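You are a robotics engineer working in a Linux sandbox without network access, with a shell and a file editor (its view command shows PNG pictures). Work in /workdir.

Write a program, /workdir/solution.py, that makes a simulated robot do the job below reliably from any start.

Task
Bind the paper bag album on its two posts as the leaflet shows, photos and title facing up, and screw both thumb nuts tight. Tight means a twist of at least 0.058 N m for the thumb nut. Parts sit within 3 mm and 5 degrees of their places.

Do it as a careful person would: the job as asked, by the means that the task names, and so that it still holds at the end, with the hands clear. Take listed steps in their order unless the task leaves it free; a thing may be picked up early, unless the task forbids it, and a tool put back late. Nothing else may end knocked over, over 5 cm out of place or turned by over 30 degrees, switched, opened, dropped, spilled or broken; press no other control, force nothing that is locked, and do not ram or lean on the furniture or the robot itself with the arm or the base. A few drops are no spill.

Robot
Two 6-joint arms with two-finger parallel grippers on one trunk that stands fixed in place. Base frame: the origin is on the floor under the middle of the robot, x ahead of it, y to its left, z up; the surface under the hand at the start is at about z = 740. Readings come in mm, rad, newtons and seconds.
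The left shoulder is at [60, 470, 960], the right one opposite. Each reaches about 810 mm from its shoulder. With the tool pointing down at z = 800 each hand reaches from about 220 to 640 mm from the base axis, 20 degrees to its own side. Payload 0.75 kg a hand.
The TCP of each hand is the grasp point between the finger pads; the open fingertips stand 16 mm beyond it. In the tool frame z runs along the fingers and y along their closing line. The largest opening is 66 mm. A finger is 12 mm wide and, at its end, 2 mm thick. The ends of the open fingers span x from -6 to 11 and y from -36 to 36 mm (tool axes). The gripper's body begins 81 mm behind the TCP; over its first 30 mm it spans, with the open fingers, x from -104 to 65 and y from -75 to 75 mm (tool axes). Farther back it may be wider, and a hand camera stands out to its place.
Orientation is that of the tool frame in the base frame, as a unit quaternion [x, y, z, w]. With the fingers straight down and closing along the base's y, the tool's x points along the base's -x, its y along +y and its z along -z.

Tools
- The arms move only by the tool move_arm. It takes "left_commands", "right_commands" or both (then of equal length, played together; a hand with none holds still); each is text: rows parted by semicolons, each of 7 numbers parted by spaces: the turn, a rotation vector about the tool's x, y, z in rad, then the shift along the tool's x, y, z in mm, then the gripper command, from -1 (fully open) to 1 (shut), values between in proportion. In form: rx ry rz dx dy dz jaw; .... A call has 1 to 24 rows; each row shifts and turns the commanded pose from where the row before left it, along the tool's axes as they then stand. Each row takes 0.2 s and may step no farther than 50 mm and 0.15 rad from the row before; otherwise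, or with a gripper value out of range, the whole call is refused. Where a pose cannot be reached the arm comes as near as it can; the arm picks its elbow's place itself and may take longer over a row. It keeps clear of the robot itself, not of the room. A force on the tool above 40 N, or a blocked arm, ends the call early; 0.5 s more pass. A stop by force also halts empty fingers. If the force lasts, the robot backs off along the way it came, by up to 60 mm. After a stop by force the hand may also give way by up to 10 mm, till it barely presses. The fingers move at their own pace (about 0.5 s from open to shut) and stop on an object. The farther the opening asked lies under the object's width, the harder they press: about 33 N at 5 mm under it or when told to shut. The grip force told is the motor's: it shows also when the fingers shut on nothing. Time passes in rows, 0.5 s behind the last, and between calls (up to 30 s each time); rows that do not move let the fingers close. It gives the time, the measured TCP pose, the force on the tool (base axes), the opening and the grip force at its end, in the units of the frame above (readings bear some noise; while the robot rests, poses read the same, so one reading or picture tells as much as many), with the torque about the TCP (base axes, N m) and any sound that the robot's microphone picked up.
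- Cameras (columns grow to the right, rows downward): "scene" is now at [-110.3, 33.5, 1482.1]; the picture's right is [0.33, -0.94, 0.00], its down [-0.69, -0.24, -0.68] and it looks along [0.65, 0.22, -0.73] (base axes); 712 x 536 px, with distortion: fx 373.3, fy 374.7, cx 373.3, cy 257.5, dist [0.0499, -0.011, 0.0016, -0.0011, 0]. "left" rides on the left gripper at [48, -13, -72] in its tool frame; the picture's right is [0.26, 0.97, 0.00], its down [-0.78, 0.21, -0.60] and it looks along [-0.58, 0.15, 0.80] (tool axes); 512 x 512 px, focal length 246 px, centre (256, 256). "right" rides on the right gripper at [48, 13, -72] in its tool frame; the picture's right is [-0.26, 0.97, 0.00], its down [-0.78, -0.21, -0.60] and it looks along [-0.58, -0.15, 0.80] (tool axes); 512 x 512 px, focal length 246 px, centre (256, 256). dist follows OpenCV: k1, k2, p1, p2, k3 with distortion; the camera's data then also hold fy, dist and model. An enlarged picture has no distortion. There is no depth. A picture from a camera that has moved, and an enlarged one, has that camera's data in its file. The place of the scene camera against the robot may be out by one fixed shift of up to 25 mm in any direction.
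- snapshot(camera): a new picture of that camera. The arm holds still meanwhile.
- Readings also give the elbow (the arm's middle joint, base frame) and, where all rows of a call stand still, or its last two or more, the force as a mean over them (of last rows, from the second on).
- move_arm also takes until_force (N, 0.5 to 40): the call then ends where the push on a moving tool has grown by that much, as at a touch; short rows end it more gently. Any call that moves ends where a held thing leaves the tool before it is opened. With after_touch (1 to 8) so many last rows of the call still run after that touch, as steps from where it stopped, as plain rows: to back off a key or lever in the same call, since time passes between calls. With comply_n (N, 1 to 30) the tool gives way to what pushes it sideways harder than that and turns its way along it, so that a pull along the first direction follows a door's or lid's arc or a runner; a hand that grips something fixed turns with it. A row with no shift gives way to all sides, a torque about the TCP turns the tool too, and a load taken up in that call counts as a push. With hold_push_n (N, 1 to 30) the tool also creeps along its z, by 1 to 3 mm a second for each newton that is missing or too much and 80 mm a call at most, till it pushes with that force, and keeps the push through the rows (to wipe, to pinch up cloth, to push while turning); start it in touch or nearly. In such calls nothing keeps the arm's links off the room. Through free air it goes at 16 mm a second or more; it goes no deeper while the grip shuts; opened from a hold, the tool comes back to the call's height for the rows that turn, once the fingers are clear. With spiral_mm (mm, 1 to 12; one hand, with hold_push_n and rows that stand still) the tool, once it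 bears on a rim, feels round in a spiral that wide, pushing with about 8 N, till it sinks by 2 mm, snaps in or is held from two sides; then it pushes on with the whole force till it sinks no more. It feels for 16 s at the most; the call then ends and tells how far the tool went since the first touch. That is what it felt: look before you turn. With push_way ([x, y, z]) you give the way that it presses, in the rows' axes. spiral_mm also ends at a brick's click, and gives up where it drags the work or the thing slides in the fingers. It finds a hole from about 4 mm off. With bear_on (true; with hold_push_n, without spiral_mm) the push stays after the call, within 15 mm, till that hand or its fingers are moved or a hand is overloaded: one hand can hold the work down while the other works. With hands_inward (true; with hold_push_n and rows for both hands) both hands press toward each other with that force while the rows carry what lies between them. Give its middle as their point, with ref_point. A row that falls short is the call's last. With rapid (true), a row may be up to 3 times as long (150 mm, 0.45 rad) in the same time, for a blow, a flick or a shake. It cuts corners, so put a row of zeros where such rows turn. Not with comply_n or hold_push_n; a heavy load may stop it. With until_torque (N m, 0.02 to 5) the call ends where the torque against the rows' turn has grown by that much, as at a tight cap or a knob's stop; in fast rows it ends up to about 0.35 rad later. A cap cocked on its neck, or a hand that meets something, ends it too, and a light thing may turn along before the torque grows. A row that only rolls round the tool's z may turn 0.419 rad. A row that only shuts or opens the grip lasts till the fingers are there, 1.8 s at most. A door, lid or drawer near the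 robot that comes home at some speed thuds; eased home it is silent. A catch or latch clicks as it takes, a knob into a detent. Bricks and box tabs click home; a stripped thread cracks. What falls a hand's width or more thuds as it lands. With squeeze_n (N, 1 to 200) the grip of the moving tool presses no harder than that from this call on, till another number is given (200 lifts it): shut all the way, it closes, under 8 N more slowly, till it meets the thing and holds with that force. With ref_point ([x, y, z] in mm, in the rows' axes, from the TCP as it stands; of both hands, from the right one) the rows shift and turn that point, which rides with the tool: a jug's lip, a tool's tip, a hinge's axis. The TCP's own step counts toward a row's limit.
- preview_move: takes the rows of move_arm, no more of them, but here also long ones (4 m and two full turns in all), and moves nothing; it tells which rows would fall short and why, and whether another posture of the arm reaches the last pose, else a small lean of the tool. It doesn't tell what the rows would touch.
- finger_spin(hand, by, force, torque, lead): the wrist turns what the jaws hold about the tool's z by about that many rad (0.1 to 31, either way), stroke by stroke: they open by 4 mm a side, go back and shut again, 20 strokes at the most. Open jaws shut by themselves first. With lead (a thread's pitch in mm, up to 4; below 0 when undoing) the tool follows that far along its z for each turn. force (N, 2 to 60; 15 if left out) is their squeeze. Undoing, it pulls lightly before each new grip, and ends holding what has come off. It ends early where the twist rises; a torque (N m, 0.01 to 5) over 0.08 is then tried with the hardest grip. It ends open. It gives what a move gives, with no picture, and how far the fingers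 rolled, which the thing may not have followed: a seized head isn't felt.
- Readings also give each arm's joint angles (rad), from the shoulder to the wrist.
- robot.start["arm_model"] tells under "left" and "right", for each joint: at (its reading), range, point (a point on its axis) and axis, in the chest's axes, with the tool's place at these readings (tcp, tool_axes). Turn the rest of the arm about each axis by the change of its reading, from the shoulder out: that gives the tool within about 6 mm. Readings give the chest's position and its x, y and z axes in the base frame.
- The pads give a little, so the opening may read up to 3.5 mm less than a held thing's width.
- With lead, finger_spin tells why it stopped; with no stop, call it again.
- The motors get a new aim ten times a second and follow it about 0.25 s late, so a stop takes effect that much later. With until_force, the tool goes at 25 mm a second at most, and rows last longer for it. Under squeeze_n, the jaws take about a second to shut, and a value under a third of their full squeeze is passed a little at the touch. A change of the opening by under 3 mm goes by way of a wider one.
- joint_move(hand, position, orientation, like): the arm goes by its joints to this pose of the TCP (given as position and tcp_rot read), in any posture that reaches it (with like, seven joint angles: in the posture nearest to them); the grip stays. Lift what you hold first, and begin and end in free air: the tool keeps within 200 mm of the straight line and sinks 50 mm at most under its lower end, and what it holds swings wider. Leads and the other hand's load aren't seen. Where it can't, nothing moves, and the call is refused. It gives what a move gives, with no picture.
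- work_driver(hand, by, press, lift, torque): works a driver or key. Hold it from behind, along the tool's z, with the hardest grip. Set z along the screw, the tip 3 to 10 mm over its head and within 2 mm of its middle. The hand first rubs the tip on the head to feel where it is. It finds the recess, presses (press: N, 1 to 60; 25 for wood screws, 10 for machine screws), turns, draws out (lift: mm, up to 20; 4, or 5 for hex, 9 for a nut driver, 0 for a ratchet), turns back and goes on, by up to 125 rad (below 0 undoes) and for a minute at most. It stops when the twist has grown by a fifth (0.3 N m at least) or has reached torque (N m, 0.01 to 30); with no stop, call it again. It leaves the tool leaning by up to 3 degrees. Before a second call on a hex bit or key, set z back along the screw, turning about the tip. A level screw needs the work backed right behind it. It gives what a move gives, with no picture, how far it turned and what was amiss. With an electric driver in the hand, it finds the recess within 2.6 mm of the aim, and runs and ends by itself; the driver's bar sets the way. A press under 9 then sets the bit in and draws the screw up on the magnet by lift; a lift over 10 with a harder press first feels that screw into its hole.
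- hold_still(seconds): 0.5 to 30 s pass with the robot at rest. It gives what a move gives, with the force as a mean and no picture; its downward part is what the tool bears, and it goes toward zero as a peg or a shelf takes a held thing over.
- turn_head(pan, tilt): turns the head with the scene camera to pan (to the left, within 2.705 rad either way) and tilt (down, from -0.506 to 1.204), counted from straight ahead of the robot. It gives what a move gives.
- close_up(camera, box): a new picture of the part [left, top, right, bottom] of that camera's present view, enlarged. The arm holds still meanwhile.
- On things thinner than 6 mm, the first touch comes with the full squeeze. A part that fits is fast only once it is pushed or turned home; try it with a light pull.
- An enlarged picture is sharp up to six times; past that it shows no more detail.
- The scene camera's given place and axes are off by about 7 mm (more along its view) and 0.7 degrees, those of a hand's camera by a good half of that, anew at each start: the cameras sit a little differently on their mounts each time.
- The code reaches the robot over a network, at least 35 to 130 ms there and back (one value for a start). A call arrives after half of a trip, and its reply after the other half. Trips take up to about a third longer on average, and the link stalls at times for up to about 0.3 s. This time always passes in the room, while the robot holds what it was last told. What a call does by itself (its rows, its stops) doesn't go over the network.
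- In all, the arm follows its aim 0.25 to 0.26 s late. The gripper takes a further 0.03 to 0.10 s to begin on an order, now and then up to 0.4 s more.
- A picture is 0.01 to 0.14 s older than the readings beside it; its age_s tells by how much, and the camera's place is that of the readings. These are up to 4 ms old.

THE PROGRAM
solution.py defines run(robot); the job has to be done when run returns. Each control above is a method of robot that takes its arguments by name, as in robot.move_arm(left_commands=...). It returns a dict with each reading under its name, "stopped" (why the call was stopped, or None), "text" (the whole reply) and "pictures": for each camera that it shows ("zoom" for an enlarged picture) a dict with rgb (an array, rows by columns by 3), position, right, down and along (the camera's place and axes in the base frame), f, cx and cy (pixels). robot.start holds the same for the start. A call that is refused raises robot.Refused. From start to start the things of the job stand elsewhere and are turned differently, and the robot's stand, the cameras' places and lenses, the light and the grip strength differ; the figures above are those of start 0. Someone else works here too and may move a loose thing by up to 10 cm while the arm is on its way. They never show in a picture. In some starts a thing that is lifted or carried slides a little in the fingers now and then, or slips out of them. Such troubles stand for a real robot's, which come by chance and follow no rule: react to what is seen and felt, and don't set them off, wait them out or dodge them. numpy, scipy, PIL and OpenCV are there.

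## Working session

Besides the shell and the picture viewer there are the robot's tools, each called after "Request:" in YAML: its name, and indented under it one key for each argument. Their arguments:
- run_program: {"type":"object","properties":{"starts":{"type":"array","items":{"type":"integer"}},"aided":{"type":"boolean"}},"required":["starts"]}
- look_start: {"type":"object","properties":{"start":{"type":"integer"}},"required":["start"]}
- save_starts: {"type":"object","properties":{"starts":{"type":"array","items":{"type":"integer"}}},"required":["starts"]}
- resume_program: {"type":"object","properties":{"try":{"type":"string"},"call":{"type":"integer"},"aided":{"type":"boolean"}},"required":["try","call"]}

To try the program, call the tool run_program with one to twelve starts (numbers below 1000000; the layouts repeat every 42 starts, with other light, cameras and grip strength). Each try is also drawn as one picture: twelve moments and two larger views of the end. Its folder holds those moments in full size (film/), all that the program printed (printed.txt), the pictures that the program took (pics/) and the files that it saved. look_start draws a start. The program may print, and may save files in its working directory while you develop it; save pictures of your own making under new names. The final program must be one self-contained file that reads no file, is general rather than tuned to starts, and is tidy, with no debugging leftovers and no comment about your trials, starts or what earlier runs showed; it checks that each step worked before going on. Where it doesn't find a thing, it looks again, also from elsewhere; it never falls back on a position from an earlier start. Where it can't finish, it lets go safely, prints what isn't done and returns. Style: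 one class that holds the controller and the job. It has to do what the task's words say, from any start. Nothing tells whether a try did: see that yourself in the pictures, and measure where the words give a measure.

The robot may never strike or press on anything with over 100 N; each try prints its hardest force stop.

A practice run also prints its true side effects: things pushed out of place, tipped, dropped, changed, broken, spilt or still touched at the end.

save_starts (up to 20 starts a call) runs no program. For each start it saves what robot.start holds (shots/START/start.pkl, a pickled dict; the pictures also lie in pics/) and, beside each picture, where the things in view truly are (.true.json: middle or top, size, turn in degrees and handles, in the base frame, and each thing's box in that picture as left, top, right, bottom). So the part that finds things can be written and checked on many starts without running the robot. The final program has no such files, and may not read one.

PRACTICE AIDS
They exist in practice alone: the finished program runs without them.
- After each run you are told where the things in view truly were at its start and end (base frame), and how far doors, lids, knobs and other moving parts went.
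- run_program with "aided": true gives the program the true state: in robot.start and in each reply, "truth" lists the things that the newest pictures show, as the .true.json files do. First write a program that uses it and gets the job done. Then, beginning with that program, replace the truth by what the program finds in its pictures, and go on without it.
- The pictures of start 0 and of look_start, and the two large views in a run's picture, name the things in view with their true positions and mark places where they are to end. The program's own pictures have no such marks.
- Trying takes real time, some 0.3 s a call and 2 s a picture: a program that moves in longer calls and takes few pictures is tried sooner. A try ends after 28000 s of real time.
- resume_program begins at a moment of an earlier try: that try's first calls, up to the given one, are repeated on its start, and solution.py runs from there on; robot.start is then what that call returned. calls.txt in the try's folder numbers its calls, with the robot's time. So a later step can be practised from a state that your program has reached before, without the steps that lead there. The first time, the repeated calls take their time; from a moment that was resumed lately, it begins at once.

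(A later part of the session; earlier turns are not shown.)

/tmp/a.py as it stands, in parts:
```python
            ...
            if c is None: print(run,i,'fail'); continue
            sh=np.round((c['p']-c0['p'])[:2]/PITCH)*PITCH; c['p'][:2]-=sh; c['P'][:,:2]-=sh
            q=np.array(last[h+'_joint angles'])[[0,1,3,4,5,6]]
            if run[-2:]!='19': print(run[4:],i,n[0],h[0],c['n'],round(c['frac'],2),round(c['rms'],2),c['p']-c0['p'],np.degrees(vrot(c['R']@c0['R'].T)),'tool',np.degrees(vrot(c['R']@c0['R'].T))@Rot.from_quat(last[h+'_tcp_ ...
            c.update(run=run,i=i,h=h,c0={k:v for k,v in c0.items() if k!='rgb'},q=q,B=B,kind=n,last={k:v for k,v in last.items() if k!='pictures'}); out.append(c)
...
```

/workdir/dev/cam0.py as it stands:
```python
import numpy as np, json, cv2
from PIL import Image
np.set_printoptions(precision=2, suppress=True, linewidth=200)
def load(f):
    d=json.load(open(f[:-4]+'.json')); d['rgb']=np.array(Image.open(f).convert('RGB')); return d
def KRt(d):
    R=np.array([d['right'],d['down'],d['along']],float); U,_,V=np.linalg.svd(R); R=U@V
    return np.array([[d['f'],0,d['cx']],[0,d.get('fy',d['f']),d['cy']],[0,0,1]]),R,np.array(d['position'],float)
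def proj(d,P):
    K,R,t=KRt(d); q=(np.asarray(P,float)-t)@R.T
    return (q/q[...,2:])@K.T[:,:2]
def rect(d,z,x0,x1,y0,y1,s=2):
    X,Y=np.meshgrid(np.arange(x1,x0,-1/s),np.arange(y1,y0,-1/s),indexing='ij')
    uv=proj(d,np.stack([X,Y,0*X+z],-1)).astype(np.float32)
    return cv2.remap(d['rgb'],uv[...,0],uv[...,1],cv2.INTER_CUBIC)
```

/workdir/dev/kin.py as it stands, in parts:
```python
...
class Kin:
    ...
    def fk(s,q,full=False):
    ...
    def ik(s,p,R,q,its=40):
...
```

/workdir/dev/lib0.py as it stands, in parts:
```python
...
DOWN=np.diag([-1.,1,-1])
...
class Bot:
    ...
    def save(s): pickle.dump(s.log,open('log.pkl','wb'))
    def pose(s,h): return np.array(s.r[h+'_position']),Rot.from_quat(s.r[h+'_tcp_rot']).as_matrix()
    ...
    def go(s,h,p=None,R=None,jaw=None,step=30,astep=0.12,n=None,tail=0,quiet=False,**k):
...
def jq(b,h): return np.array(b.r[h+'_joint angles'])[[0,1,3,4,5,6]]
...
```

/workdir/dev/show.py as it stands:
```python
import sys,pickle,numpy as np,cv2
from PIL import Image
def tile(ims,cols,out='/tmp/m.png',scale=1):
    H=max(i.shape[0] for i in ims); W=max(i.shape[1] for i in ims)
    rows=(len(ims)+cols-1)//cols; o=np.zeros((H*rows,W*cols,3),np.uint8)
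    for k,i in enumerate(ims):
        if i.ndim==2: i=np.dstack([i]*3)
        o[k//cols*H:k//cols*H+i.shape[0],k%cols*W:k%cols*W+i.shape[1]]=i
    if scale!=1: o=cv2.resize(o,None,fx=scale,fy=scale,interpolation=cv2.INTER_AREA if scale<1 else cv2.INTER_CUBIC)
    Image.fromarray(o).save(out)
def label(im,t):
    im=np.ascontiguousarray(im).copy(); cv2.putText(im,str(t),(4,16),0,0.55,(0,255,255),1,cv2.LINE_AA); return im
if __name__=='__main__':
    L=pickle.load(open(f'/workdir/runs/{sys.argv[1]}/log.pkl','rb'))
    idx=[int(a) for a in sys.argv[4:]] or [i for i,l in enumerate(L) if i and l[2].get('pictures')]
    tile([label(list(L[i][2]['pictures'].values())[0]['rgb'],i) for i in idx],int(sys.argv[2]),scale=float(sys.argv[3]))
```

View /tmp/m.png

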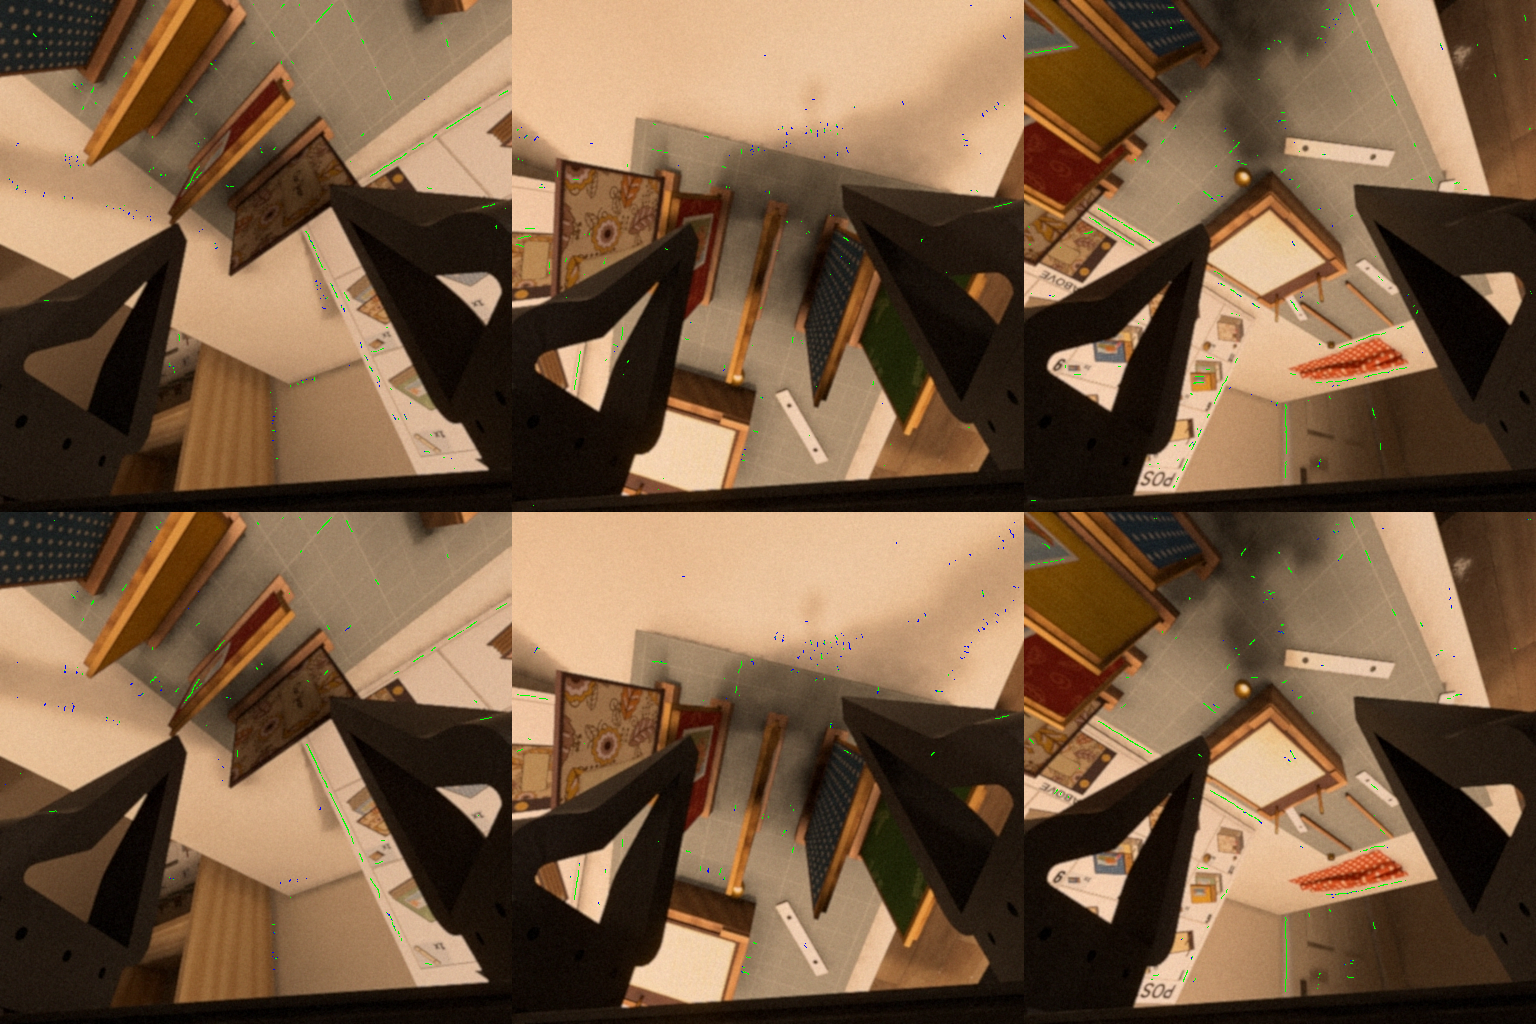

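```bash
cd /workdir; cat > dev/loc.py <<'E'
import numpy as np, cv2
from scipy.spatial.transform import Rotation as Rot
PITCH=25.4; G0=np.array([0.0,12.7]); TOP=758.
HALF=np.array([165.,345.])
BOXES=[((-26,-72,758),(106,72,815)),((-132,-298,758),(130,-172,775))]
OFF=[np.zeros(41),np.zeros(41)]
def rotv(v): return cv2.Rodrigues(np.asarray(v,float))[0]
def vrot(R): return Rot.from_matrix(R).as_rotvec()
def cam_of(d,B=(0,0,0)):
    R=np.array([d['right'],d['down'],d['along']],float).T; U,_,V=np.linalg.svd(R); R=U@V
    return dict(R=R,p=np.array(d['position'],float)-B,f=d['f'],c=np.array([d['cx'],d['cy']])-0.5,rgb=d['rgb'])
def project(c,P):
    q=(np.asarray(P,float)-c['p'])@c['R']
    return q[...,:2]/np.maximum(q[...,2:],1e-3)*c['f']+c['c']
def rays(c,uv):
    q=(np.asarray(uv,float)-c['c'])/c['f']
    return np.concatenate([q,np.ones_like(q[...,:1])],-1)@c['R'].T
def hit(c,uv,z):
    d=rays(c,uv); return c['p']+d*((z-c['p'][2])/np.minimum(d[...,2:],-1e-6))
def warp(c,img,o,ex,ey,size,flag=cv2.INTER_LINEAR):
    K=np.array([[c['f'],0,c['c'][0]],[0,c['f'],c['c'][1]],[0,0,1]])
    H=K@c['R'].T@np.stack([ex,ey,np.asarray(o)-c['p']],1)
    return cv2.warpPerspective(img,H,size,flags=flag|cv2.WARP_INVERSE_MAP)
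def inside(c,P,m=0):
    uv=project(c,P); h,w=c['rgb'].shape[:2]
    return (((np.asarray(P)-c['p'])@c['R'][:,2])>5)&(uv[...,0]>m)&(uv[...,1]>m)&(uv[...,0]<w-1-m)&(uv[...,1]<h-1-m)
def mat_layers(c):
    f=cv2.GaussianBlur(c['rgb'].astype(np.float32),(0,0),2.0)
    lg=np.log(f+8); ch=lg[...,[0,2]]-lg[...,1:2]
    G=np.stack(np.meshgrid(np.arange(-160,161,5.),np.arange(-170,341,5.),[TOP]),-1).reshape(-1,3)
    G=G[inside(c,G)&~((np.abs(G[:,0]-40)<75)&(np.abs(G[:,1])<80))]
    u,v=np.round(project(c,G)).astype(int).T
    k=(f[v,u,1]>45)&(ch[v,u,0]<0.3)&(ch[v,u,1]>-0.55)
    if k.sum()<12: return None
    s=ch[v[k],u[k]]; s=s[::max(1,len(s)//400)]
    near=(np.abs(s[:,None]-s[None])<[0.02,0.035]).all(-1)
    mat=s[near[near.sum(1).argmax()]].mean(0)
    g=np.log(c['rgb'].astype(np.float32).mean(-1)+12)
    sm=cv2.GaussianBlur(g,(0,0),1.2); ker=np.ones((7,7),np.uint8)
    ok=(np.abs(ch-mat)<[0.065,0.1]).all(-1)&(f[...,1]>30)&(cv2.dilate(sm,ker)-cv2.erode(sm,ker)<0.25)
    ok[:2]=ok[-2:]=False; ok[:,:2]=ok[:,-2:]=False
    c['mat']=mat
    return g,cv2.erode(ok.astype(np.uint8),np.ones((3,3),np.uint8))
def marks(c,layers,slack,band):
    res=0.5
    G=np.stack(np.meshgrid(np.arange(-HALF[0]-slack,HALF[0]+slack+1,5),np.arange(-HALF[1]-slack,HALF[1]+slack+1,5),[TOP]),-1).reshape(-1,3)
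    G=G[inside(c,G)&(np.linalg.norm(G-c['p'],axis=1)<3.5*(c['p'][2]-TOP))]
    if len(G)<20: return None
    lo,hi=G.min(0),G.max(0); size=tuple(((hi-lo)[:2]/res).astype(int)+1)
    fine=np.median((G-c['p'])@c['R'][:,2])/c['f']
    g=layers[0] if fine>0.4 else cv2.GaussianBlur(layers[0],(0,0),0.2/fine)
    g=warp(c,g,lo,[res,0,0],[0,res,0],size); m=warp(c,layers[1],lo,[res,0,0],[0,res,0],size,cv2.INTER_NEAREST)
    m=cv2.erode(m,np.ones((5,5),np.uint8)).astype(np.float32)
    sg=1.8; x=np.arange(-7,8); ker=(1-(x/sg)**2)*np.exp(-x**2/2/sg**2); ker-=ker.mean(); ker/=np.abs(ker).sum()/2
    out=[]
    for fam in (0,1):
        a,b=(g,m) if fam==0 else (g.T,m.T)
        r=cv2.filter2D(a,-1,ker[None].astype(np.float32))*b
        n=int(band/res); nb=len(r)//n
        if nb<1: return None
        cov=b[:nb*n].reshape(nb,n,-1).sum(1); pr=r[:nb*n].reshape(nb,n,-1).sum(1)/np.maximum(cov,1)
        mid=(b[:nb*n].reshape(nb,n,-1)*np.arange(n)[:,None]).sum(1)/np.maximum(cov,1)
        good=cv2.erode((cov>0.6*n).astype(np.uint8),np.ones((1,3),np.uint8))>0
        if good.sum()<50: return None
        noise=1.48*np.median(np.abs(pr[good]))+5e-4
        pk=good&(pr>=cv2.dilate(pr,np.ones((1,21),np.uint8)))&(pr>1.8*noise); pk[:,0]=pk[:,-1]=False
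        i,j=np.nonzero(pk); l,z,rr=pr[i,j-1],pr[i,j],pr[i,j+1]
        P=np.zeros((len(i),3)); P[:,fam]=(j+0.5*(l-rr)/np.minimum(l+rr-2*z,-1e-9))*res; P[:,1-fam]=(i*n+mid[i,j])*res
        out.append(np.c_[project(c,P+lo),np.full(len(i),fam),np.minimum(z/noise/6,1)])
    out=np.vstack(out)
    return out[:,:2],out[:,2].astype(int),out[:,3]
def resid(P,fam):
    x=P[np.arange(len(P)),fam]-G0[fam]; k=np.round(x/PITCH)
    return x-k*PITCH-np.array(OFF)[fam,np.clip(k+20,0,40).astype(int)],k
def refine(c,M,scales,prior=None,sd=(10,0.1)):
    uv,fam,s=M; idx=np.arange(len(uv)); c=dict(c); prior=prior or dict(c)
    W=np.diag([sd[0]**-2]*3+[sd[1]**-2]*3)
    for sc in scales:
        P=hit(c,uv,TOP); d=P-c['p']
        res,k=resid(P,fam)
        a=np.eye(3)[fam]; a[:,2]=-d[idx,fam]/d[:,2]
        J=np.hstack([a,np.cross(d,a)])
        sig=np.hypot(0.12,0.2*np.linalg.norm(a,axis=1)*(d@c['R'][:,2])/c['f']/s)
        w=1/(1+(res/np.maximum(sc,2.5*sig))**2)**2
        H=(J.T*w/sig**2)@J
        x=-np.linalg.solve(H+W,(J.T*w/sig**2)@res+W@np.r_[c['p']-prior['p'],vrot(c['R']@prior['R'].T)])
        c['p']=c['p']+x[:3]; c['R']=rotv(x[3:])@c['R']
    w=s*np.exp(-(res/0.7)**2)
    c.update(score=w.sum(),frac=w.sum()/s.sum(),H=H,uv=uv,inl=np.abs(res)<0.7,P=P,fam=fam,res=res,k=k,sig=sig,rms=np.sqrt(np.mean(res[np.abs(res)<0.7]**2)))
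    return c
def locate(c0,ang=6.,dz=10.,slack=30):
    c0=dict(c0); layers=mat_layers(c0)
    if layers is None: return None
    M=marks(c0,layers,slack,12)
    if M is None or len(M[0])<15: return None
    uv,fam,s=M
    k=np.argsort(-s,kind='stable')[:len(s)*3//4]; k=np.sort(k)[::max(1,len(k)//200)]
    d=rays(c0,uv[k]); h=c0['p'][2]-TOP
    a=np.radians(np.linspace(-ang,ang,2*int(np.ceil(ang/1.3))+1))
    V=np.stack(np.meshgrid(a,a,a),-1).reshape(-1,3); V=V[np.linalg.norm(V,axis=1)<=a[-1]*1.3]
    Rs=Rot.from_rotvec(V).as_matrix()
    D=np.einsum('rij,nj->rni',Rs,d); X=(-D[:,np.arange(len(k)),fam[k]]/np.minimum(D[...,2],-1e-3)).astype(np.float32)
    hs=h+np.linspace(-dz,dz,2*int(np.ceil(dz/h/0.015))+1)
    sel=np.stack([(fam[k]==0)*s[k],(fam[k]==1)*s[k]],1).astype(np.float32)
    ph=(2*np.pi/PITCH*hs).astype(np.float32)[:,None,None]*X
    Z=np.cos(ph)@sel+1j*(np.sin(ph)@sel)
    sc=np.abs(Z).sum(-1); best=None
    for b in np.argsort(-sc.ravel())[:4]:
        i,j=np.unravel_index(b,sc.shape)
        p=c0['p'].copy(); p[2]=TOP+hs[i]
        p[:2]+=(G0-np.angle(Z[i,j])*PITCH/2/np.pi-p[:2]+PITCH/2)%PITCH-PITCH/2
        c=refine(dict(c0,p=p,R=Rs[j]@c0['R']),M,(3,2,2,1.5,1,0.7))
        if best is None or c['score']>best['score']: best=c
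    best['p'][:2]-=np.round((best['p']-c0['p'])[:2]/PITCH)*PITCH
    M=marks(best,layers,-2,16)
    if M is None: return None
    c=refine(best,M,(1,0.7,0.5,0.4,0.4),c0,(dz,np.radians(ang)))
    c['sd']=np.sqrt(np.diag(np.linalg.inv(c['H']+np.eye(6)*1e-3)))
    return c
E
python3 - <<'E'
s=open('/tmp/a.py').read()
s=s.replace("            sh=np.round((c['p']-c0['p'])[:2]/PITCH)*PITCH; c['p'][:2]-=sh; c['P'][:,:2]-=sh\n","")
s=s.replace("c['n'],","int(c['score']),").replace(""",'tool',np.degrees(vrot(c['R']@c0['R'].T))@Rot.from_quat(last[h+'_tcp_rot']).as_matrix()""",",'sd',c['sd'][:3]")
open('/tmp/a.py','w').write(s)
E
time python3 /tmp/a.py | head -52
```

```text
start8 5 s l 196 0.88 0.19 [ 0.52 -0.95  0.98] [ 2.01 -0.44  1.84] sd [0.19 0.14 0.08]
start8 7 s l 284 0.86 0.19 [ 1.64 -1.21  1.91] [ 1.7  -0.46  1.2 ] sd [0.12 0.08 0.09]
start8 9 s l 203 0.92 0.18 [ 0.97 -1.76  2.08] [ 2.28 -0.21  1.41] sd [0.19 0.17 0.19]
start8 12 s l 218 0.91 0.16 [ 0.32  0.07 -3.12] [2.01 0.44 1.15] sd [0.18 0.14 0.07]
start8 13 c l 157 0.9 0.13 [ 0.06  0.55 -3.19] [1.93 0.39 1.16] sd [0.3  0.17 0.06]
start8 16 s l 138 0.89 0.2 [-0.06 -2.46  1.84] [ 2.2  -0.29  2.2 ] sd [0.27 0.24 0.1 ]
start8 18 s l 236 0.91 0.18 [ 1.39 -2.58  2.17] [ 2.62 -0.78  1.96] sd [0.17 0.12 0.06]
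start8 20 s l 184 0.9 0.16 [ 0.75 -2.22 -1.79] [2.81 1.47 1.22] sd [0.21 0.32 0.13]
start8 22 s l 257 0.89 0.2 [ 1.45 -0.16 -2.02] [ 2.12 -0.96  2.  ] sd [0.13 0.09 0.07]
start8 23 c l 151 0.88 0.15 [ 1.67  0.3  -1.7 ] [ 2.01 -0.92  2.  ] sd [0.16 0.16 0.11]
start8 25 s l 134 0.83 0.19 [ 1.45  0.11 -1.25] [ 1.94 -0.71  1.61] sd [0.15 0.11 0.08]
start8 27 s l 221 0.86 0.18 [-0.03  0.12 -2.34] [ 2.48 -0.13  1.54] sd [0.18 0.16 0.08]
start8 29 s l 212 0.85 0.24 [ 1.   -0.17 -0.22] [ 2.15 -0.01  1.4 ] sd [0.16 0.2  0.14]
start8 31 s l 204 0.91 0.13 [ 0.01 -0.57 -2.78] [2.21 0.36 1.21] sd [0.18 0.15 0.06]
start8 32 c l 179 0.9 0.1 [-0.19 -0.25 -2.83] [2.15 0.31 1.21] sd [0.25 0.15 0.06]
start8 34 s l 103 0.88 0.15 [-1.2  -1.39  0.45] [ 1.93 -0.29  1.79] sd [0.47 0.34 0.11]
start8 36 s l 184 0.86 0.15 [ 0.53 -0.5   0.71] [1.79 0.15 1.25] sd [0.12 0.13 0.06]
start8 40 s r 51 0.79 0.24 [-5.79  9.6   3.83] [-2.59 -2.02 -2.36] sd [1.15 0.92 0.29]
start8 42 s r 60 0.74 0.29 [-4.17  8.86  3.87] [-2.91 -1.91 -1.69] sd [0.92 0.99 0.23]
007_start8 44 fail
start8 46 s r 24 0.8 0.22 [-0.97  6.12  4.16] [-2.6  -1.35 -0.9 ] sd [1.15 1.67 0.23]
start8 47 c r 42 0.87 0.11 [-1.72  7.04  4.08] [-2.77 -1.46 -0.84] sd [0.54 1.07 0.25]
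start8 49 s r 44 0.75 0.25 [0.39 5.85 3.43] [-2.89 -0.79 -1.3 ] sd [0.89 1.21 0.24]
start8 51 s r 53 0.8 0.27 [-1.22  7.47  4.33] [-2.99 -1.05 -1.34] sd [0.76 0.81 0.17]
start8 53 s r 67 0.58 0.3 [-3.58  6.25 11.97] [-2.29 -2.92 -0.48] sd [0.47 0.39 0.25]
start8 55 s r 48 0.75 0.22 [-3.67  6.36  5.19] [-2.58 -1.55 -1.17] sd [0.88 0.63 0.19]
start8 56 c r 68 0.82 0.16 [-4.42  6.36  5.07] [-2.59 -1.72 -1.15] sd [0.39 0.42 0.13]
start8 58 s r 69 0.55 0.31 [-0.83 -0.67  8.36] [-2.36 -2.05 -0.51] sd [0.29 0.36 0.24]
start8 60 s r 51 0.71 0.27 [-4.5   2.76  6.53] [-2.42 -1.43 -0.55] sd [0.75 0.57 0.31]
start8 62 s r 57 0.72 0.23 [-3.71  4.56  6.26] [-2.86 -1.56 -0.86] sd [1.   0.64 0.32]
start8 64 s r 44 0.68 0.28 [-1.58  6.56  7.38] [-3.31 -2.   -0.74] sd [0.65 0.66 0.26]
start8 65 c r 50 0.86 0.14 [-2.06  6.27  7.04] [-3.26 -2.1  -0.7 ] sd [0.62 1.38 0.18]
start8 67 s r 113 0.65 0.25 [-4.62  1.48  6.08] [-2.03 -1.78 -1.05] sd [0.35 0.37 0.23]
start8 69 s r 109 0.83 0.22 [-0.98  4.52  5.25] [-1.75 -2.25 -1.46] sd [0.31 0.65 0.09]
start13 5 s l 216 0.85 0.24 [0.28 2.1  3.69] [-1.33  2.66  3.59] sd [0.16 0.14 0.09]
start13 7 s l 191 0.85 0.19 [-2.4   3.92 -0.05] [-1.77  2.31  3.94] sd [0.16 0.15 0.15]
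start13 9 s l 182 0.86 0.21 [-2.06  0.08  3.05] [-1.75  2.2   3.72] sd [0.16 0.23 0.16]
start13 11 s l 156 0.87 0.21 [-3.45  1.7   1.57] [-1.69  1.91  3.9 ] sd [0.2  0.29 0.23]
start13 12 c l 135 0.89 0.1 [-3.06  1.91  1.61] [-1.73  1.99  3.88] sd [0.28 0.25 0.21]
start13 14 s l 185 0.91 0.12 [7.84 0.81 3.98] [-2.02  2.12  3.83] sd [0.19 0.18 0.06]
start13 16 s l 200 0.87 0.15 [-0.65  3.64  5.35] [-1.57  1.67  2.35] sd [0.25 0.21 0.08]
start13 18 s l 212 0.86 0.23 [0.68 1.53 4.35] [-1.36  2.5   3.55] sd [0.12 0.12 0.07]
start13 20 s l 158 0.91 0.12 [ 4.29 -1.63  6.01] [-1.6   2.08  3.53] sd [0.21 0.2  0.08]
start13 21 c l 140 0.88 0.12 [ 4.22 -1.44  5.87] [-1.67  2.05  3.53] sd [0.35 0.22 0.07]
start13 23 s l 166 0.91 0.16 [8.59 2.57 2.26] [-1.36  2.66  3.79] sd [0.2  0.14 0.06]
start13 25 s l 234 0.82 0.24 [-1.01  4.23  2.15] [-1.74  2.82  3.44] sd [0.14 0.12 0.08]
start13 27 s l 322 0.87 0.19 [5.83 0.28 6.7 ] [-1.02  2.81  3.07] sd [0.11 0.1  0.06]
start13 29 s l 208 0.86 0.19 [5.07 1.35 6.11] [-1.94  2.16  3.02] sd [0.16 0.13 0.06]
start13 30 c l 154 0.81 0.14 [5.14 1.25 5.89] [-1.93  2.19  3.02] sd [0.21 0.2  0.08]
start13 32 s l 195 0.85 0.2 [-0.62  6.28  2.06] [-1.31  2.86  3.5 ] sd [0.14 0.13 0.1 ]
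start13 35 s l 206 0.9 0.14 [5.33 0.75 2.61] [-1.96  1.48  3.51] sd [0.2  0.24 0.06]
start13 39 s r 111 0.82 0.24 [-2.33  0.28  0.24] [-0.85  0.72  2.9 ] sd [0.18 0.23 0.15]
real	0m9.501s
user	0m9.731s
sys	0m0.706s
```

```bash
cd /workdir; cat > /tmp/b.py <<'E'
import sys,pickle; sys.path.insert(0,'dev')
import loc
from loc import *
from cam0 import load
np.set_printoptions(precision=2, suppress=True, linewidth=200)
C=[c for c in pickle.load(open('/tmp/cal.pkl','rb')) if c['frac']>0.75 and c['score']>80]
for f in ('004','005','006'):
    c=locate(cam_of(load(f'runs/006_start0/pics/{f}_zoom.png'),(465+10,180-13,17)),ang=1.3,dz=25); C.append(c); print(c['p'],c['score'],c['rms'])
print(len(C))
for it in range(25):
    acc={}
    for n,c in enumerate(C):
        s=np.ones(len(c['uv']))*0.8
        C[n]=c=refine(c,(c['uv'],c['fam'],s),(0.5,0.4))
        for f,k,r,sg in zip(c['fam'],c['k'],c['res'],c['sig']):
            if abs(r)<0.7: acc.setdefault((f,int(k)),[]).append((r,1/sg**2))
    for (f,k),v in acc.items():
        v=np.array(v); loc.OFF[f][k+20]+=1.5*(v[:,0]*v[:,1]).sum()/(v[:,1].sum()+100)
    if it%6==0: print(np.mean([c['rms'] for c in C]))
print(np.arange(-7,8)); print(loc.OFF[0][13:28]); print([len(acc.get((0,k),[])) for k in range(-7,8)])
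print(np.arange(-15,15)); print(loc.OFF[1][5:35]); print([len(acc.get((1,k),[])) for k in range(-15,15)])
pickle.dump(loc.OFF,open('/tmp/off.pkl','wb'))
from show import *
c=C[-3]; a=warp(c,c['rgb'],[175,355,TOP],[0,-.4,0],[-.4,0,0],(1775,875)); c=C[-2]; b=warp(c,c['rgb'],[175,355,TOP],[0,-.4,0],[-.4,0,0],(1775,875))
o=np.where(a.sum(-1,keepdims=True)>0,a,b).copy(); cv2.rectangle(o,(25,25),(1750,850),(255,0,255),1)
tile([o],1)
E
python3 /tmp/b.py
```

```text
[-585.98 -132.8  1464.96] 351.63172922650335 0.147628285641012
[-585.75 -134.13 1464.59] 282.2193376996378 0.1777311246287068
[-585.73 -133.55 1464.91] 469.5611567606961 0.16610606714668466
82
0.17447853488108137
0.09844862661025967
0.0983577690037208
0.09827535606816734
0.09827651394246531
[-7 -6 -5 -4 -3 -2 -1  0  1  2  3  4  5  6  7]
[ 0.   -0.18  0.03  0.03  0.08 -0.13  0.13  0.15  0.14 -0.02  0.19 -0.18 -0.18 -0.36  0.  ]
[0, 881, 799, 856, 1085, 1022, 702, 294, 668, 584, 543, 152, 465, 522, 0]
[-15 -14 -13 -12 -11 -10  -9  -8  -7  -6  -5  -4  -3  -2  -1   0   1   2   3   4   5   6   7   8   9  10  11  12  13  14]
[ 0.    0.57 -0.07  0.12 -0.33 -0.22 -0.02  0.2  -0.13  0.02  0.24  0.46 -0.14  0.01  0.21 -0.16 -0.34  0.06 -0.31 -0.09 -0.21  0.11 -0.03  0.17 -0.07  0.16  0.01  0.21  0.    0.  ]
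[0, 2, 144, 49, 52, 58, 74, 87, 277, 492, 492, 384, 225, 213, 211, 232, 273, 256, 465, 433, 411, 499, 516, 443, 480, 379, 429, 399, 0, 0]
```

View /tmp/m.png

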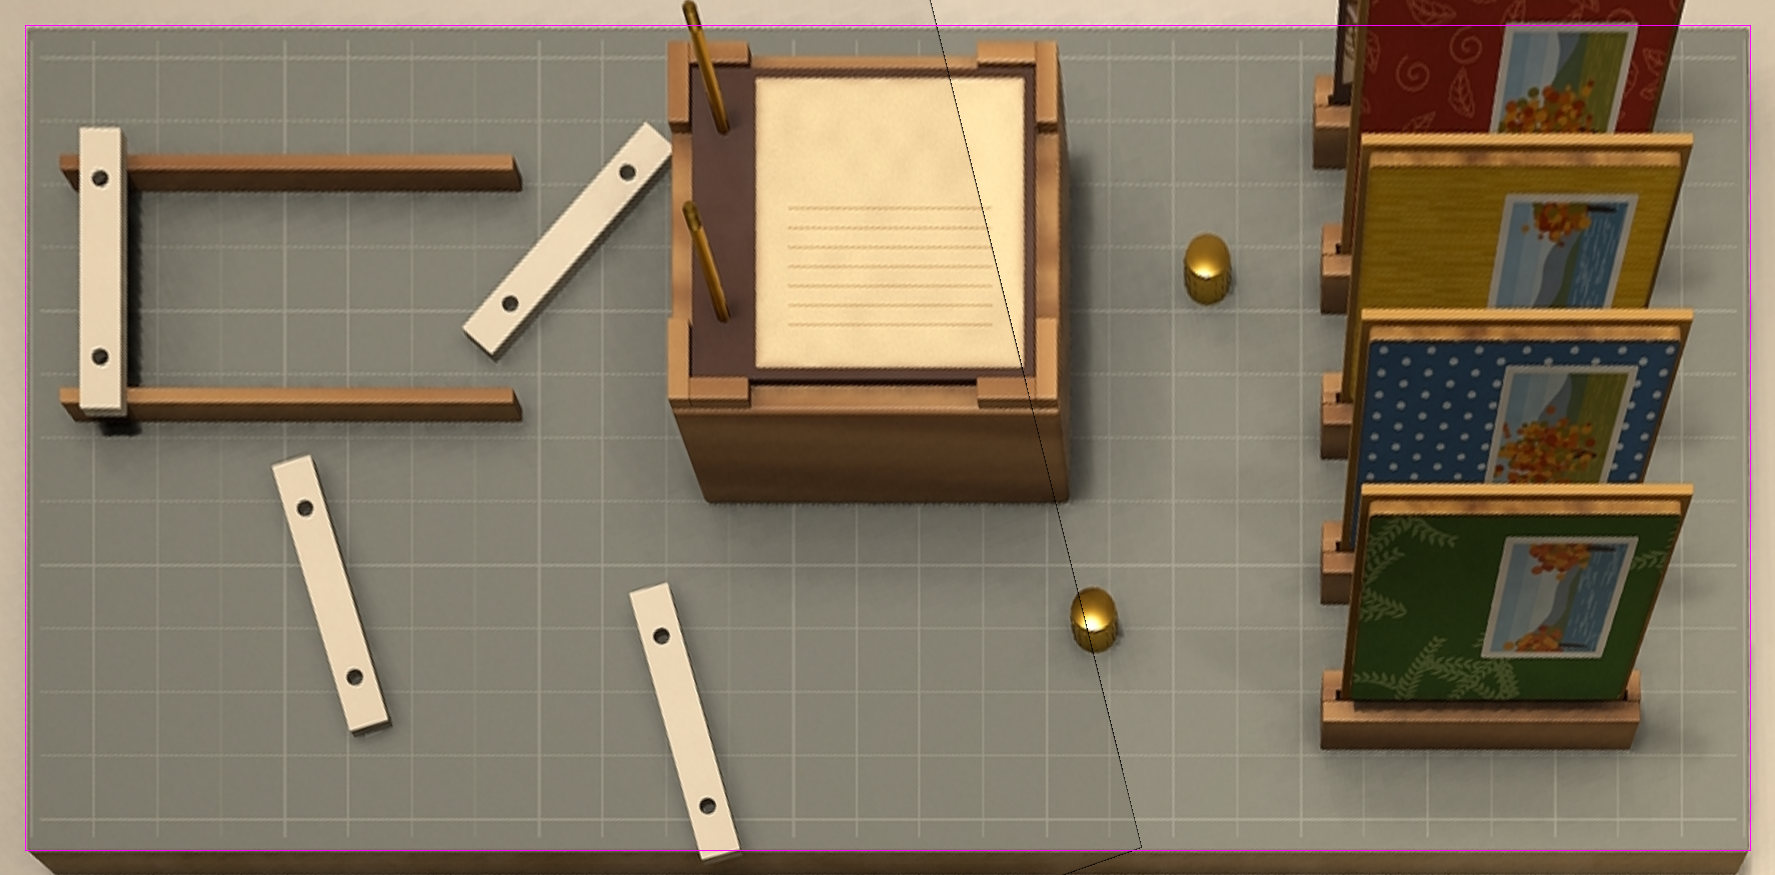

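```bash
cd /workdir; python3 - <<'E'
import pickle,numpy as np
O=pickle.load(open('/tmp/off.pkl','rb'))
s=open('dev/loc.py').read()
O[1][6]=0
s=s.replace("OFF=[np.zeros(41),np.zeros(41)]","OFF=[np.array(%s),np.array(%s)]"%(np.round(O[0],2).tolist(),np.round(O[1],2).tolist()))
open('dev/loc.py','w').write(s)
E
python3 /tmp/a.py >/dev/null; cat > /tmp/b.py <<'E'
import sys,pickle; sys.path.insert(0,'dev')
from loc import *
from kin import Kin
np.set_printoptions(precision=2, suppress=True, linewidth=200)
C=[c for c in pickle.load(open('/tmp/cal.pkl','rb')) if c['frac']>0.7 and c['score']>40 and c['kind']=='snapshot']
st=pickle.load(open('shots/0/start.pkl','rb'))
for run in ('007_start8','007_start13','007_start19'):
  L=pickle.load(open(f'runs/{run}/log.pkl','rb'))
  for h in ('left','right'):
    K=Kin(L[0][2],h); A=[];Y=[];Wt=[];Js=[]
    for c in C:
        if c['run']!=run or c['h']!=h: continue
        p,R,J,pts=K.fk(c['q'],True)
        pc=c['c0']['p']+c['B']; ax=J[3:].T
        Jc=np.vstack([np.cross(ax,pc-pts).T,ax.T])
        M=np.zeros((6,6)); M[:3,:3]=R; M[3:,3:]=R
        # gravity-like torque
        g=np.array([0,0,-1.]); com=p-120*R[:,2]
        tau=np.einsum('ij,ij->i',ax,np.cross(com-pts,g))/400
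        A.append(np.hstack([Jc*np.radians(1),M*[1,1,1,*[np.radians(1)]*3],(Jc*tau*np.radians(1))[:,1:5]]))
        Y.append(np.r_[c['p']-c['c0']['p'],vrot(c['R']@c['c0']['R'].T)]); Js.append(Jc)
    A=np.array(A);Y=np.array(Y); w=np.array([1,1,1,200,200,200.])/0.7
    sd=np.array([2]*6+[3]*3+[0.3]*3+[1]*4)
    Aw=(A*w[:,None]).reshape(-1,A.shape[-1]); Yw=(Y*w).ravel()
    x=np.linalg.solve(Aw.T@Aw+np.diag(1/sd**2),Aw.T@Yw)
    r=Y-A@x
    print(run,h,len(Y),'dq',x[:6],'mount',x[6:12],'sag',x[12:])
    print('    rms',r[:,:3].std(0),np.degrees(r[:,3:].std(0)),' in joints',np.degrees(np.array([np.linalg.solve(j,rr) for j,rr in zip(Js,r)]).std(0)))
    print('    p',np.round(np.einsum('ni,nij->nj',np.array([Js[0][:3,0]*0+0]),np.zeros((1,3,3))),1)[0] if 0 else '',np.degrees(np.array([np.linalg.solve(j,rr) for j,rr in zip(Js,r)]))[:,[0,3,4,5]].T) if run[-2:]=='13' else 0
E
python3 /tmp/b.py
```

```text
007_start8 left 14 dq [ 0.51  1.21 -0.68 -1.93  1.16  2.53] mount [-0.48  1.21 -1.66 -0.07 -0.21 -0.07] sag [-0.4  -0.17 -0.7   0.06]
    rms [0.9  0.64 0.53] [0.08 0.09 0.04]  in joints [0.11 0.27 0.5  0.08 0.3  0.17]
007_start8 right 9 dq [ 1.19  0.44 -0.64 -3.11  0.36  2.63] mount [ 1.85  1.73 -7.81 -0.05  0.32  0.05] sag [-0.02  0.06 -0.02 -0.1 ]
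    rms [0.56 0.36 0.21] [0.05 0.1  0.03]  in joints [0.08 0.21 0.42 0.09 0.24 0.08]
007_start13 left 14 dq [-1.31  0.71 -0.19  2.7   1.08  1.4 ] mount [ 3.99 -0.   -1.27  0.22 -0.01 -0.05] sag [-0.33 -0.48 -0.19  0.29]
    rms [0.37 0.89 0.42] [0.12 0.08 0.04]  in joints [0.11 0.37 0.67 0.11 0.37 0.19]
    p  [[-0.19 -0.03 -0.18 -0.07 -0.08  0.14 -0.09  0.13 -0.12 -0.07  0.02  0.15 -0.07  0.01]
 [ 0.15  0.07  0.05 -0.05  0.19 -0.    0.08 -0.13  0.17  0.24 -0.03 -0.1   0.14 -0.03]
 [-0.21  0.01 -0.07 -0.19 -0.    1.35 -0.08  0.04  0.01  0.03  0.16  0.4   0.05 -0.05]
 [-0.23 -0.09 -0.2  -0.06 -0.26  0.34 -0.11  0.06 -0.24 -0.18  0.1   0.33 -0.13 -0.  ]]
007_start13 right 13 dq [-0.16  1.05 -0.49 -0.29  1.32 -2.83] mount [ 2.65  5.35 -0.99  0.28 -0.08 -0.11] sag [-0.26 -0.5  -0.5  -0.3 ]
    rms [0.38 0.99 0.38] [0.04 0.05 0.03]  in joints [0.08 0.37 0.73 0.04 0.39 0.11]
    p  [[-0.07 -0.02  0.04  0.11  0.03 -0.07  0.13 -0.08 -0.09 -0.1   0.11 -0.12  0.01]
 [ 0.03  0.12  0.01  0.02 -0.01 -0.03  0.01  0.02 -0.04 -0.02  0.   -0.03  0.  ]
 [-0.13  0.43  0.29  0.15  0.71  0.1   1.26 -0.08 -0.21 -0.01  0.15 -0.14  0.31]
 [-0.09 -0.04  0.    0.14  0.   -0.04  0.27 -0.07 -0.06 -0.05  0.15 -0.11  0.05]]
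007_start19 left 14 dq [-0.08  0.44 -0.15 -0.29  0.69 -3.3 ] mount [-4.    1.08  5.16 -0.12  0.14  0.07] sag [-0.14 -0.16 -0.37  0.04]
    rms [0.24 0.46 0.19] [0.05 0.05 0.01]  in joints [0.04 0.12 0.22 0.02 0.16 0.08]
007_start19 right 13 dq [-0.62  0.73 -0.25  1.18  0.93 -2.27] mount [ 1.46 -2.8   1.02 -0.01  0.43 -0.02] sag [-0.25 -0.32 -0.29 -0.27]
    rms [0.33 0.51 0.19] [0.07 0.03 0.01]  in joints [0.05 0.19 0.36 0.06 0.2  0.08]
```

```bash
cd /workdir; cat > solution.py <<'E'
import sys; sys.path.insert(0,'/workdir/dev')
from lib0 import *
def run(robot):
    b=Bot(robot); out={}
    K={h:Kin(robot.start,h) for h in ('left','right')}
    b.go('left',[450,300,900],DOWN,quiet=True)
    b.go('right',[400,-300,1050],DOWN,quiet=True)
    a=np.radians(60); z=np.array([np.sin(a),np.cos(a),0]); y=np.array([0,0,-1.]); R=np.stack([np.cross(y,z),y,z],1)
    q0=jq(b,'right'); q1,e=K['right'].ik(np.array([470,-50,980.]),R,q0,200); print(q0,q1,e)
    for t in np.linspace(0,1,7)[1:]: b.go('right',*K['right'].fk(q0+(q1-q0)*t),quiet=True)
    print(jq(b,'right'))
    for h in ('left','right'):
        q0,_=K[h].ik(*b.cmd[h],jq(b,h)); rec=[]
        seq=np.r_[np.arange(0,.03,.003),np.arange(.03,-.03,-.003),np.arange(-.03,.03,.003),[.03]*3,np.arange(.03,.09,.015),[.09]*3,np.arange(.09,0,-.015),[0]*3]
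        for d in seq:
            b.go(h,*K[h].fk(q0+d),quiet=True)
            p,R=b.pose(h); q=jq(b,h); pf,Rf,J,_=K[h].fk(q,True)
            e=np.r_[p-pf,Rot.from_matrix(R@Rf.T).as_rotvec()]; W=np.array([1/.03]*3+[1/.0006]*3); A=J*W[:,None]
            q=q+np.linalg.solve(A.T@A+np.eye(6)/.0003**2,A.T@(e*W))
            rec.append(np.r_[d,q-q0,e[:3]])
        out[h]=np.array(rec)
    pickle.dump(out,open('out.pkl','wb'))
    b.save()
E
```

```text
(no output)
```

Request:
run_program:
  starts: [8,13]

```text
start 8: the program ran to its end; ended at 125 s after 146 calls; force stops 0; side effects: none; picture: runs/008_start8/film.png
truly, at the start (base frame, mm): paper bag page middle [521.0, -155.0, 819.0], turned -180.0 degrees; spacer strip middle [373.0, 37.0, 760.0], turned -138.0 degrees; paper bag page middle [347.0, -155.0, 819.0], turned -180.0 degrees; spacer strip middle [430.0, 252.0, 760.0], turned -175.0 degrees; paper bag page middle [463.0, -155.0, 819.0], turned -180.0 degrees; spacer strip middle [325.0, 191.0, 760.0], turned -28.0 degrees; paper bag page middle [405.0, -155.0, 819.0], turned -180.0 degrees; spacer strip middle [580.0, 225.0, 760.0], turned 161.0 degrees; floral front cover middle [582.0, -155.0, 822.0], turned -18.0 degrees; thumb nut middle [466.0, -9.0, 765.0], turned 21.0 degrees; thumb nut middle [616.0, 403.0, 765.0], turned 107.0 degrees; post-bound back cover middle [505.0, 80.0, 826.0], turned -90.0 degrees; binding project board middle [465.0, 80.0, 774.0], turned -90.0 degrees
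truly, at the end (base frame, mm): paper bag page middle [520.0, -155.0, 819.0], turned -180.0 degrees; spacer strip middle [373.0, 37.0, 760.0], turned -138.0 degrees; paper bag page middle [346.0, -156.0, 819.0], turned -180.0 degrees; spacer strip middle [430.0, 252.0, 760.0], turned -175.0 degrees; paper bag page middle [462.0, -155.0, 819.0], turned -180.0 degrees; spacer strip middle [325.0, 191.0, 760.0], turned -28.0 degrees; paper bag page middle [404.0, -155.0, 819.0], turned -180.0 degrees; spacer strip middle [580.0, 225.0, 760.0], turned 161.0 degrees; floral front cover middle [582.0, -155.0, 822.0], turned -18.0 degrees; post-bound back cover middle [505.0, 80.0, 826.0], turned -90.0 degrees; binding project board middle [465.0, 80.0, 774.0], turned -90.0 degrees; album binding leaflet middle [772.0, 21.0, 873.0], turned -94.0 degrees; cloth middle [674.0, 583.0, 746.0], its own corners [[536.0, 685.0, 743.0], [535.0, 478.0, 745.0], [825.0, 503.0, 741.0], [812.0, 641.0, 741.0]], 59% lying open
[0.47 0.1  1.51 0.01 1.55 0.47] [ 0.93  0.48  1.9  -2.6   0.89  1.21] 4.8657770707232136e-05
[ 0.93  0.47  1.9  -2.59  0.9   1.2 ]

start 13: the program ran to its end; ended at 116 s after 146 calls; force stops 0; side effects: none; picture: runs/008_start13/film.png
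truly, at the start (base frame, mm): paper bag page middle [521.0, -205.0, 819.0], turned -180.0 degrees; spacer strip middle [328.0, 257.0, 760.0], turned 23.0 degrees; paper bag page middle [347.0, -205.0, 819.0], turned -180.0 degrees; spacer strip middle [493.0, 157.0, 760.0], turned -71.0 degrees; paper bag page middle [463.0, -205.0, 819.0], turned -180.0 degrees; spacer strip middle [371.0, -13.0, 760.0], turned -6.0 degrees; paper bag page middle [405.0, -205.0, 819.0], turned -180.0 degrees; spacer strip middle [358.0, 138.0, 760.0], turned 52.0 degrees; floral front cover middle [582.0, -205.0, 822.0], turned -17.0 degrees; thumb nut middle [570.0, 150.0, 765.0], turned -97.0 degrees; thumb nut middle [487.0, 307.0, 765.0], turned -37.0 degrees; post-bound back cover middle [505.0, 30.0, 826.0], turned -90.0 degrees; binding project board middle [465.0, 30.0, 774.0], turned -90.0 degrees
truly, at the end (base frame, mm): paper bag page middle [521.0, -205.0, 819.0], turned -180.0 degrees; spacer strip middle [328.0, 257.0, 760.0], turned 23.0 degrees; paper bag page middle [347.0, -205.0, 819.0], turned -180.0 degrees; spacer strip middle [493.0, 157.0, 760.0], turned -71.0 degrees; paper bag page middle [463.0, -205.0, 819.0], turned -180.0 degrees; spacer strip middle [371.0, -13.0, 760.0], turned -6.0 degrees; paper bag page middle [405.0, -205.0, 819.0], turned -180.0 degrees; spacer strip middle [358.0, 138.0, 760.0], turned 52.0 degrees; floral front cover middle [582.0, -205.0, 822.0], turned -17.0 degrees; thumb nut middle [570.0, 150.0, 765.0], turned -97.0 degrees; thumb nut middle [487.0, 307.0, 765.0], turned -37.0 degrees; post-bound back cover middle [505.0, 30.0, 826.0], turned -90.0 degrees; binding project board middle [465.0, 30.0, 774.0],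 turned -90.0 degrees; album binding leaflet middle [761.0, -32.0, 873.0], turned -92.0 degrees; cloth middle [674.0, 533.0, 746.0], its own corners [[536.0, 635.0, 743.0], [535.0, 428.0, 745.0], [825.0, 453.0, 741.0], [812.0, 591.0, 741.0]], 59% lying open
[0.47 0.06 1.51 0.   1.56 0.47] [ 0.93  0.48  1.9  -2.6   0.89  1.21] 5.072942121748682e-05
[ 0.93  0.48  1.89 -2.59  0.89  1.2 ]
```

```bash
cd /workdir; cat > /tmp/b.py <<'E'
import sys,pickle,glob; sys.path.insert(0,'dev')
from show import *
ims=[]
for f in sorted(glob.glob('runs/008*/out.pkl')):
  o=pickle.load(open(f,'rb'))
  for h in o:
    r=o[h]; print(np.abs(r[:,7:]).max(0))
    for j in range(6):
        im=np.full((300,300,3),255,np.uint8)
        for v in np.arange(-.03,.031,.01): cv2.line(im,(0,int(150-v*4500)),(300,int(150-v*4500)),(200,200,200) if abs(v)>1e-6 else (0,0,0))
        P=np.c_[20+(r[:,0]+.03)*2200,150-(r[:,1+j]-r[:,0])*4500].astype(np.int32)
        cv2.polylines(im,[P],False,(255,0,0),1,cv2.LINE_AA)
        for p in P: cv2.circle(im,tuple(p.tolist()),2,(0,0,255),-1)
        cv2.putText(im,f'{h} {j}',(5,15),0,0.5,(0,0,0)); ims.append(im)
tile(ims,6)
E
python3 /tmp/b.py
```

```text
[0.87979789 0.66794146 0.6530733 ]
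[0.64209515 0.86284178 1.18892893]
[0.73118219 0.65841399 0.98557297]
[0.71501396 0.86019372 0.90777266]
```

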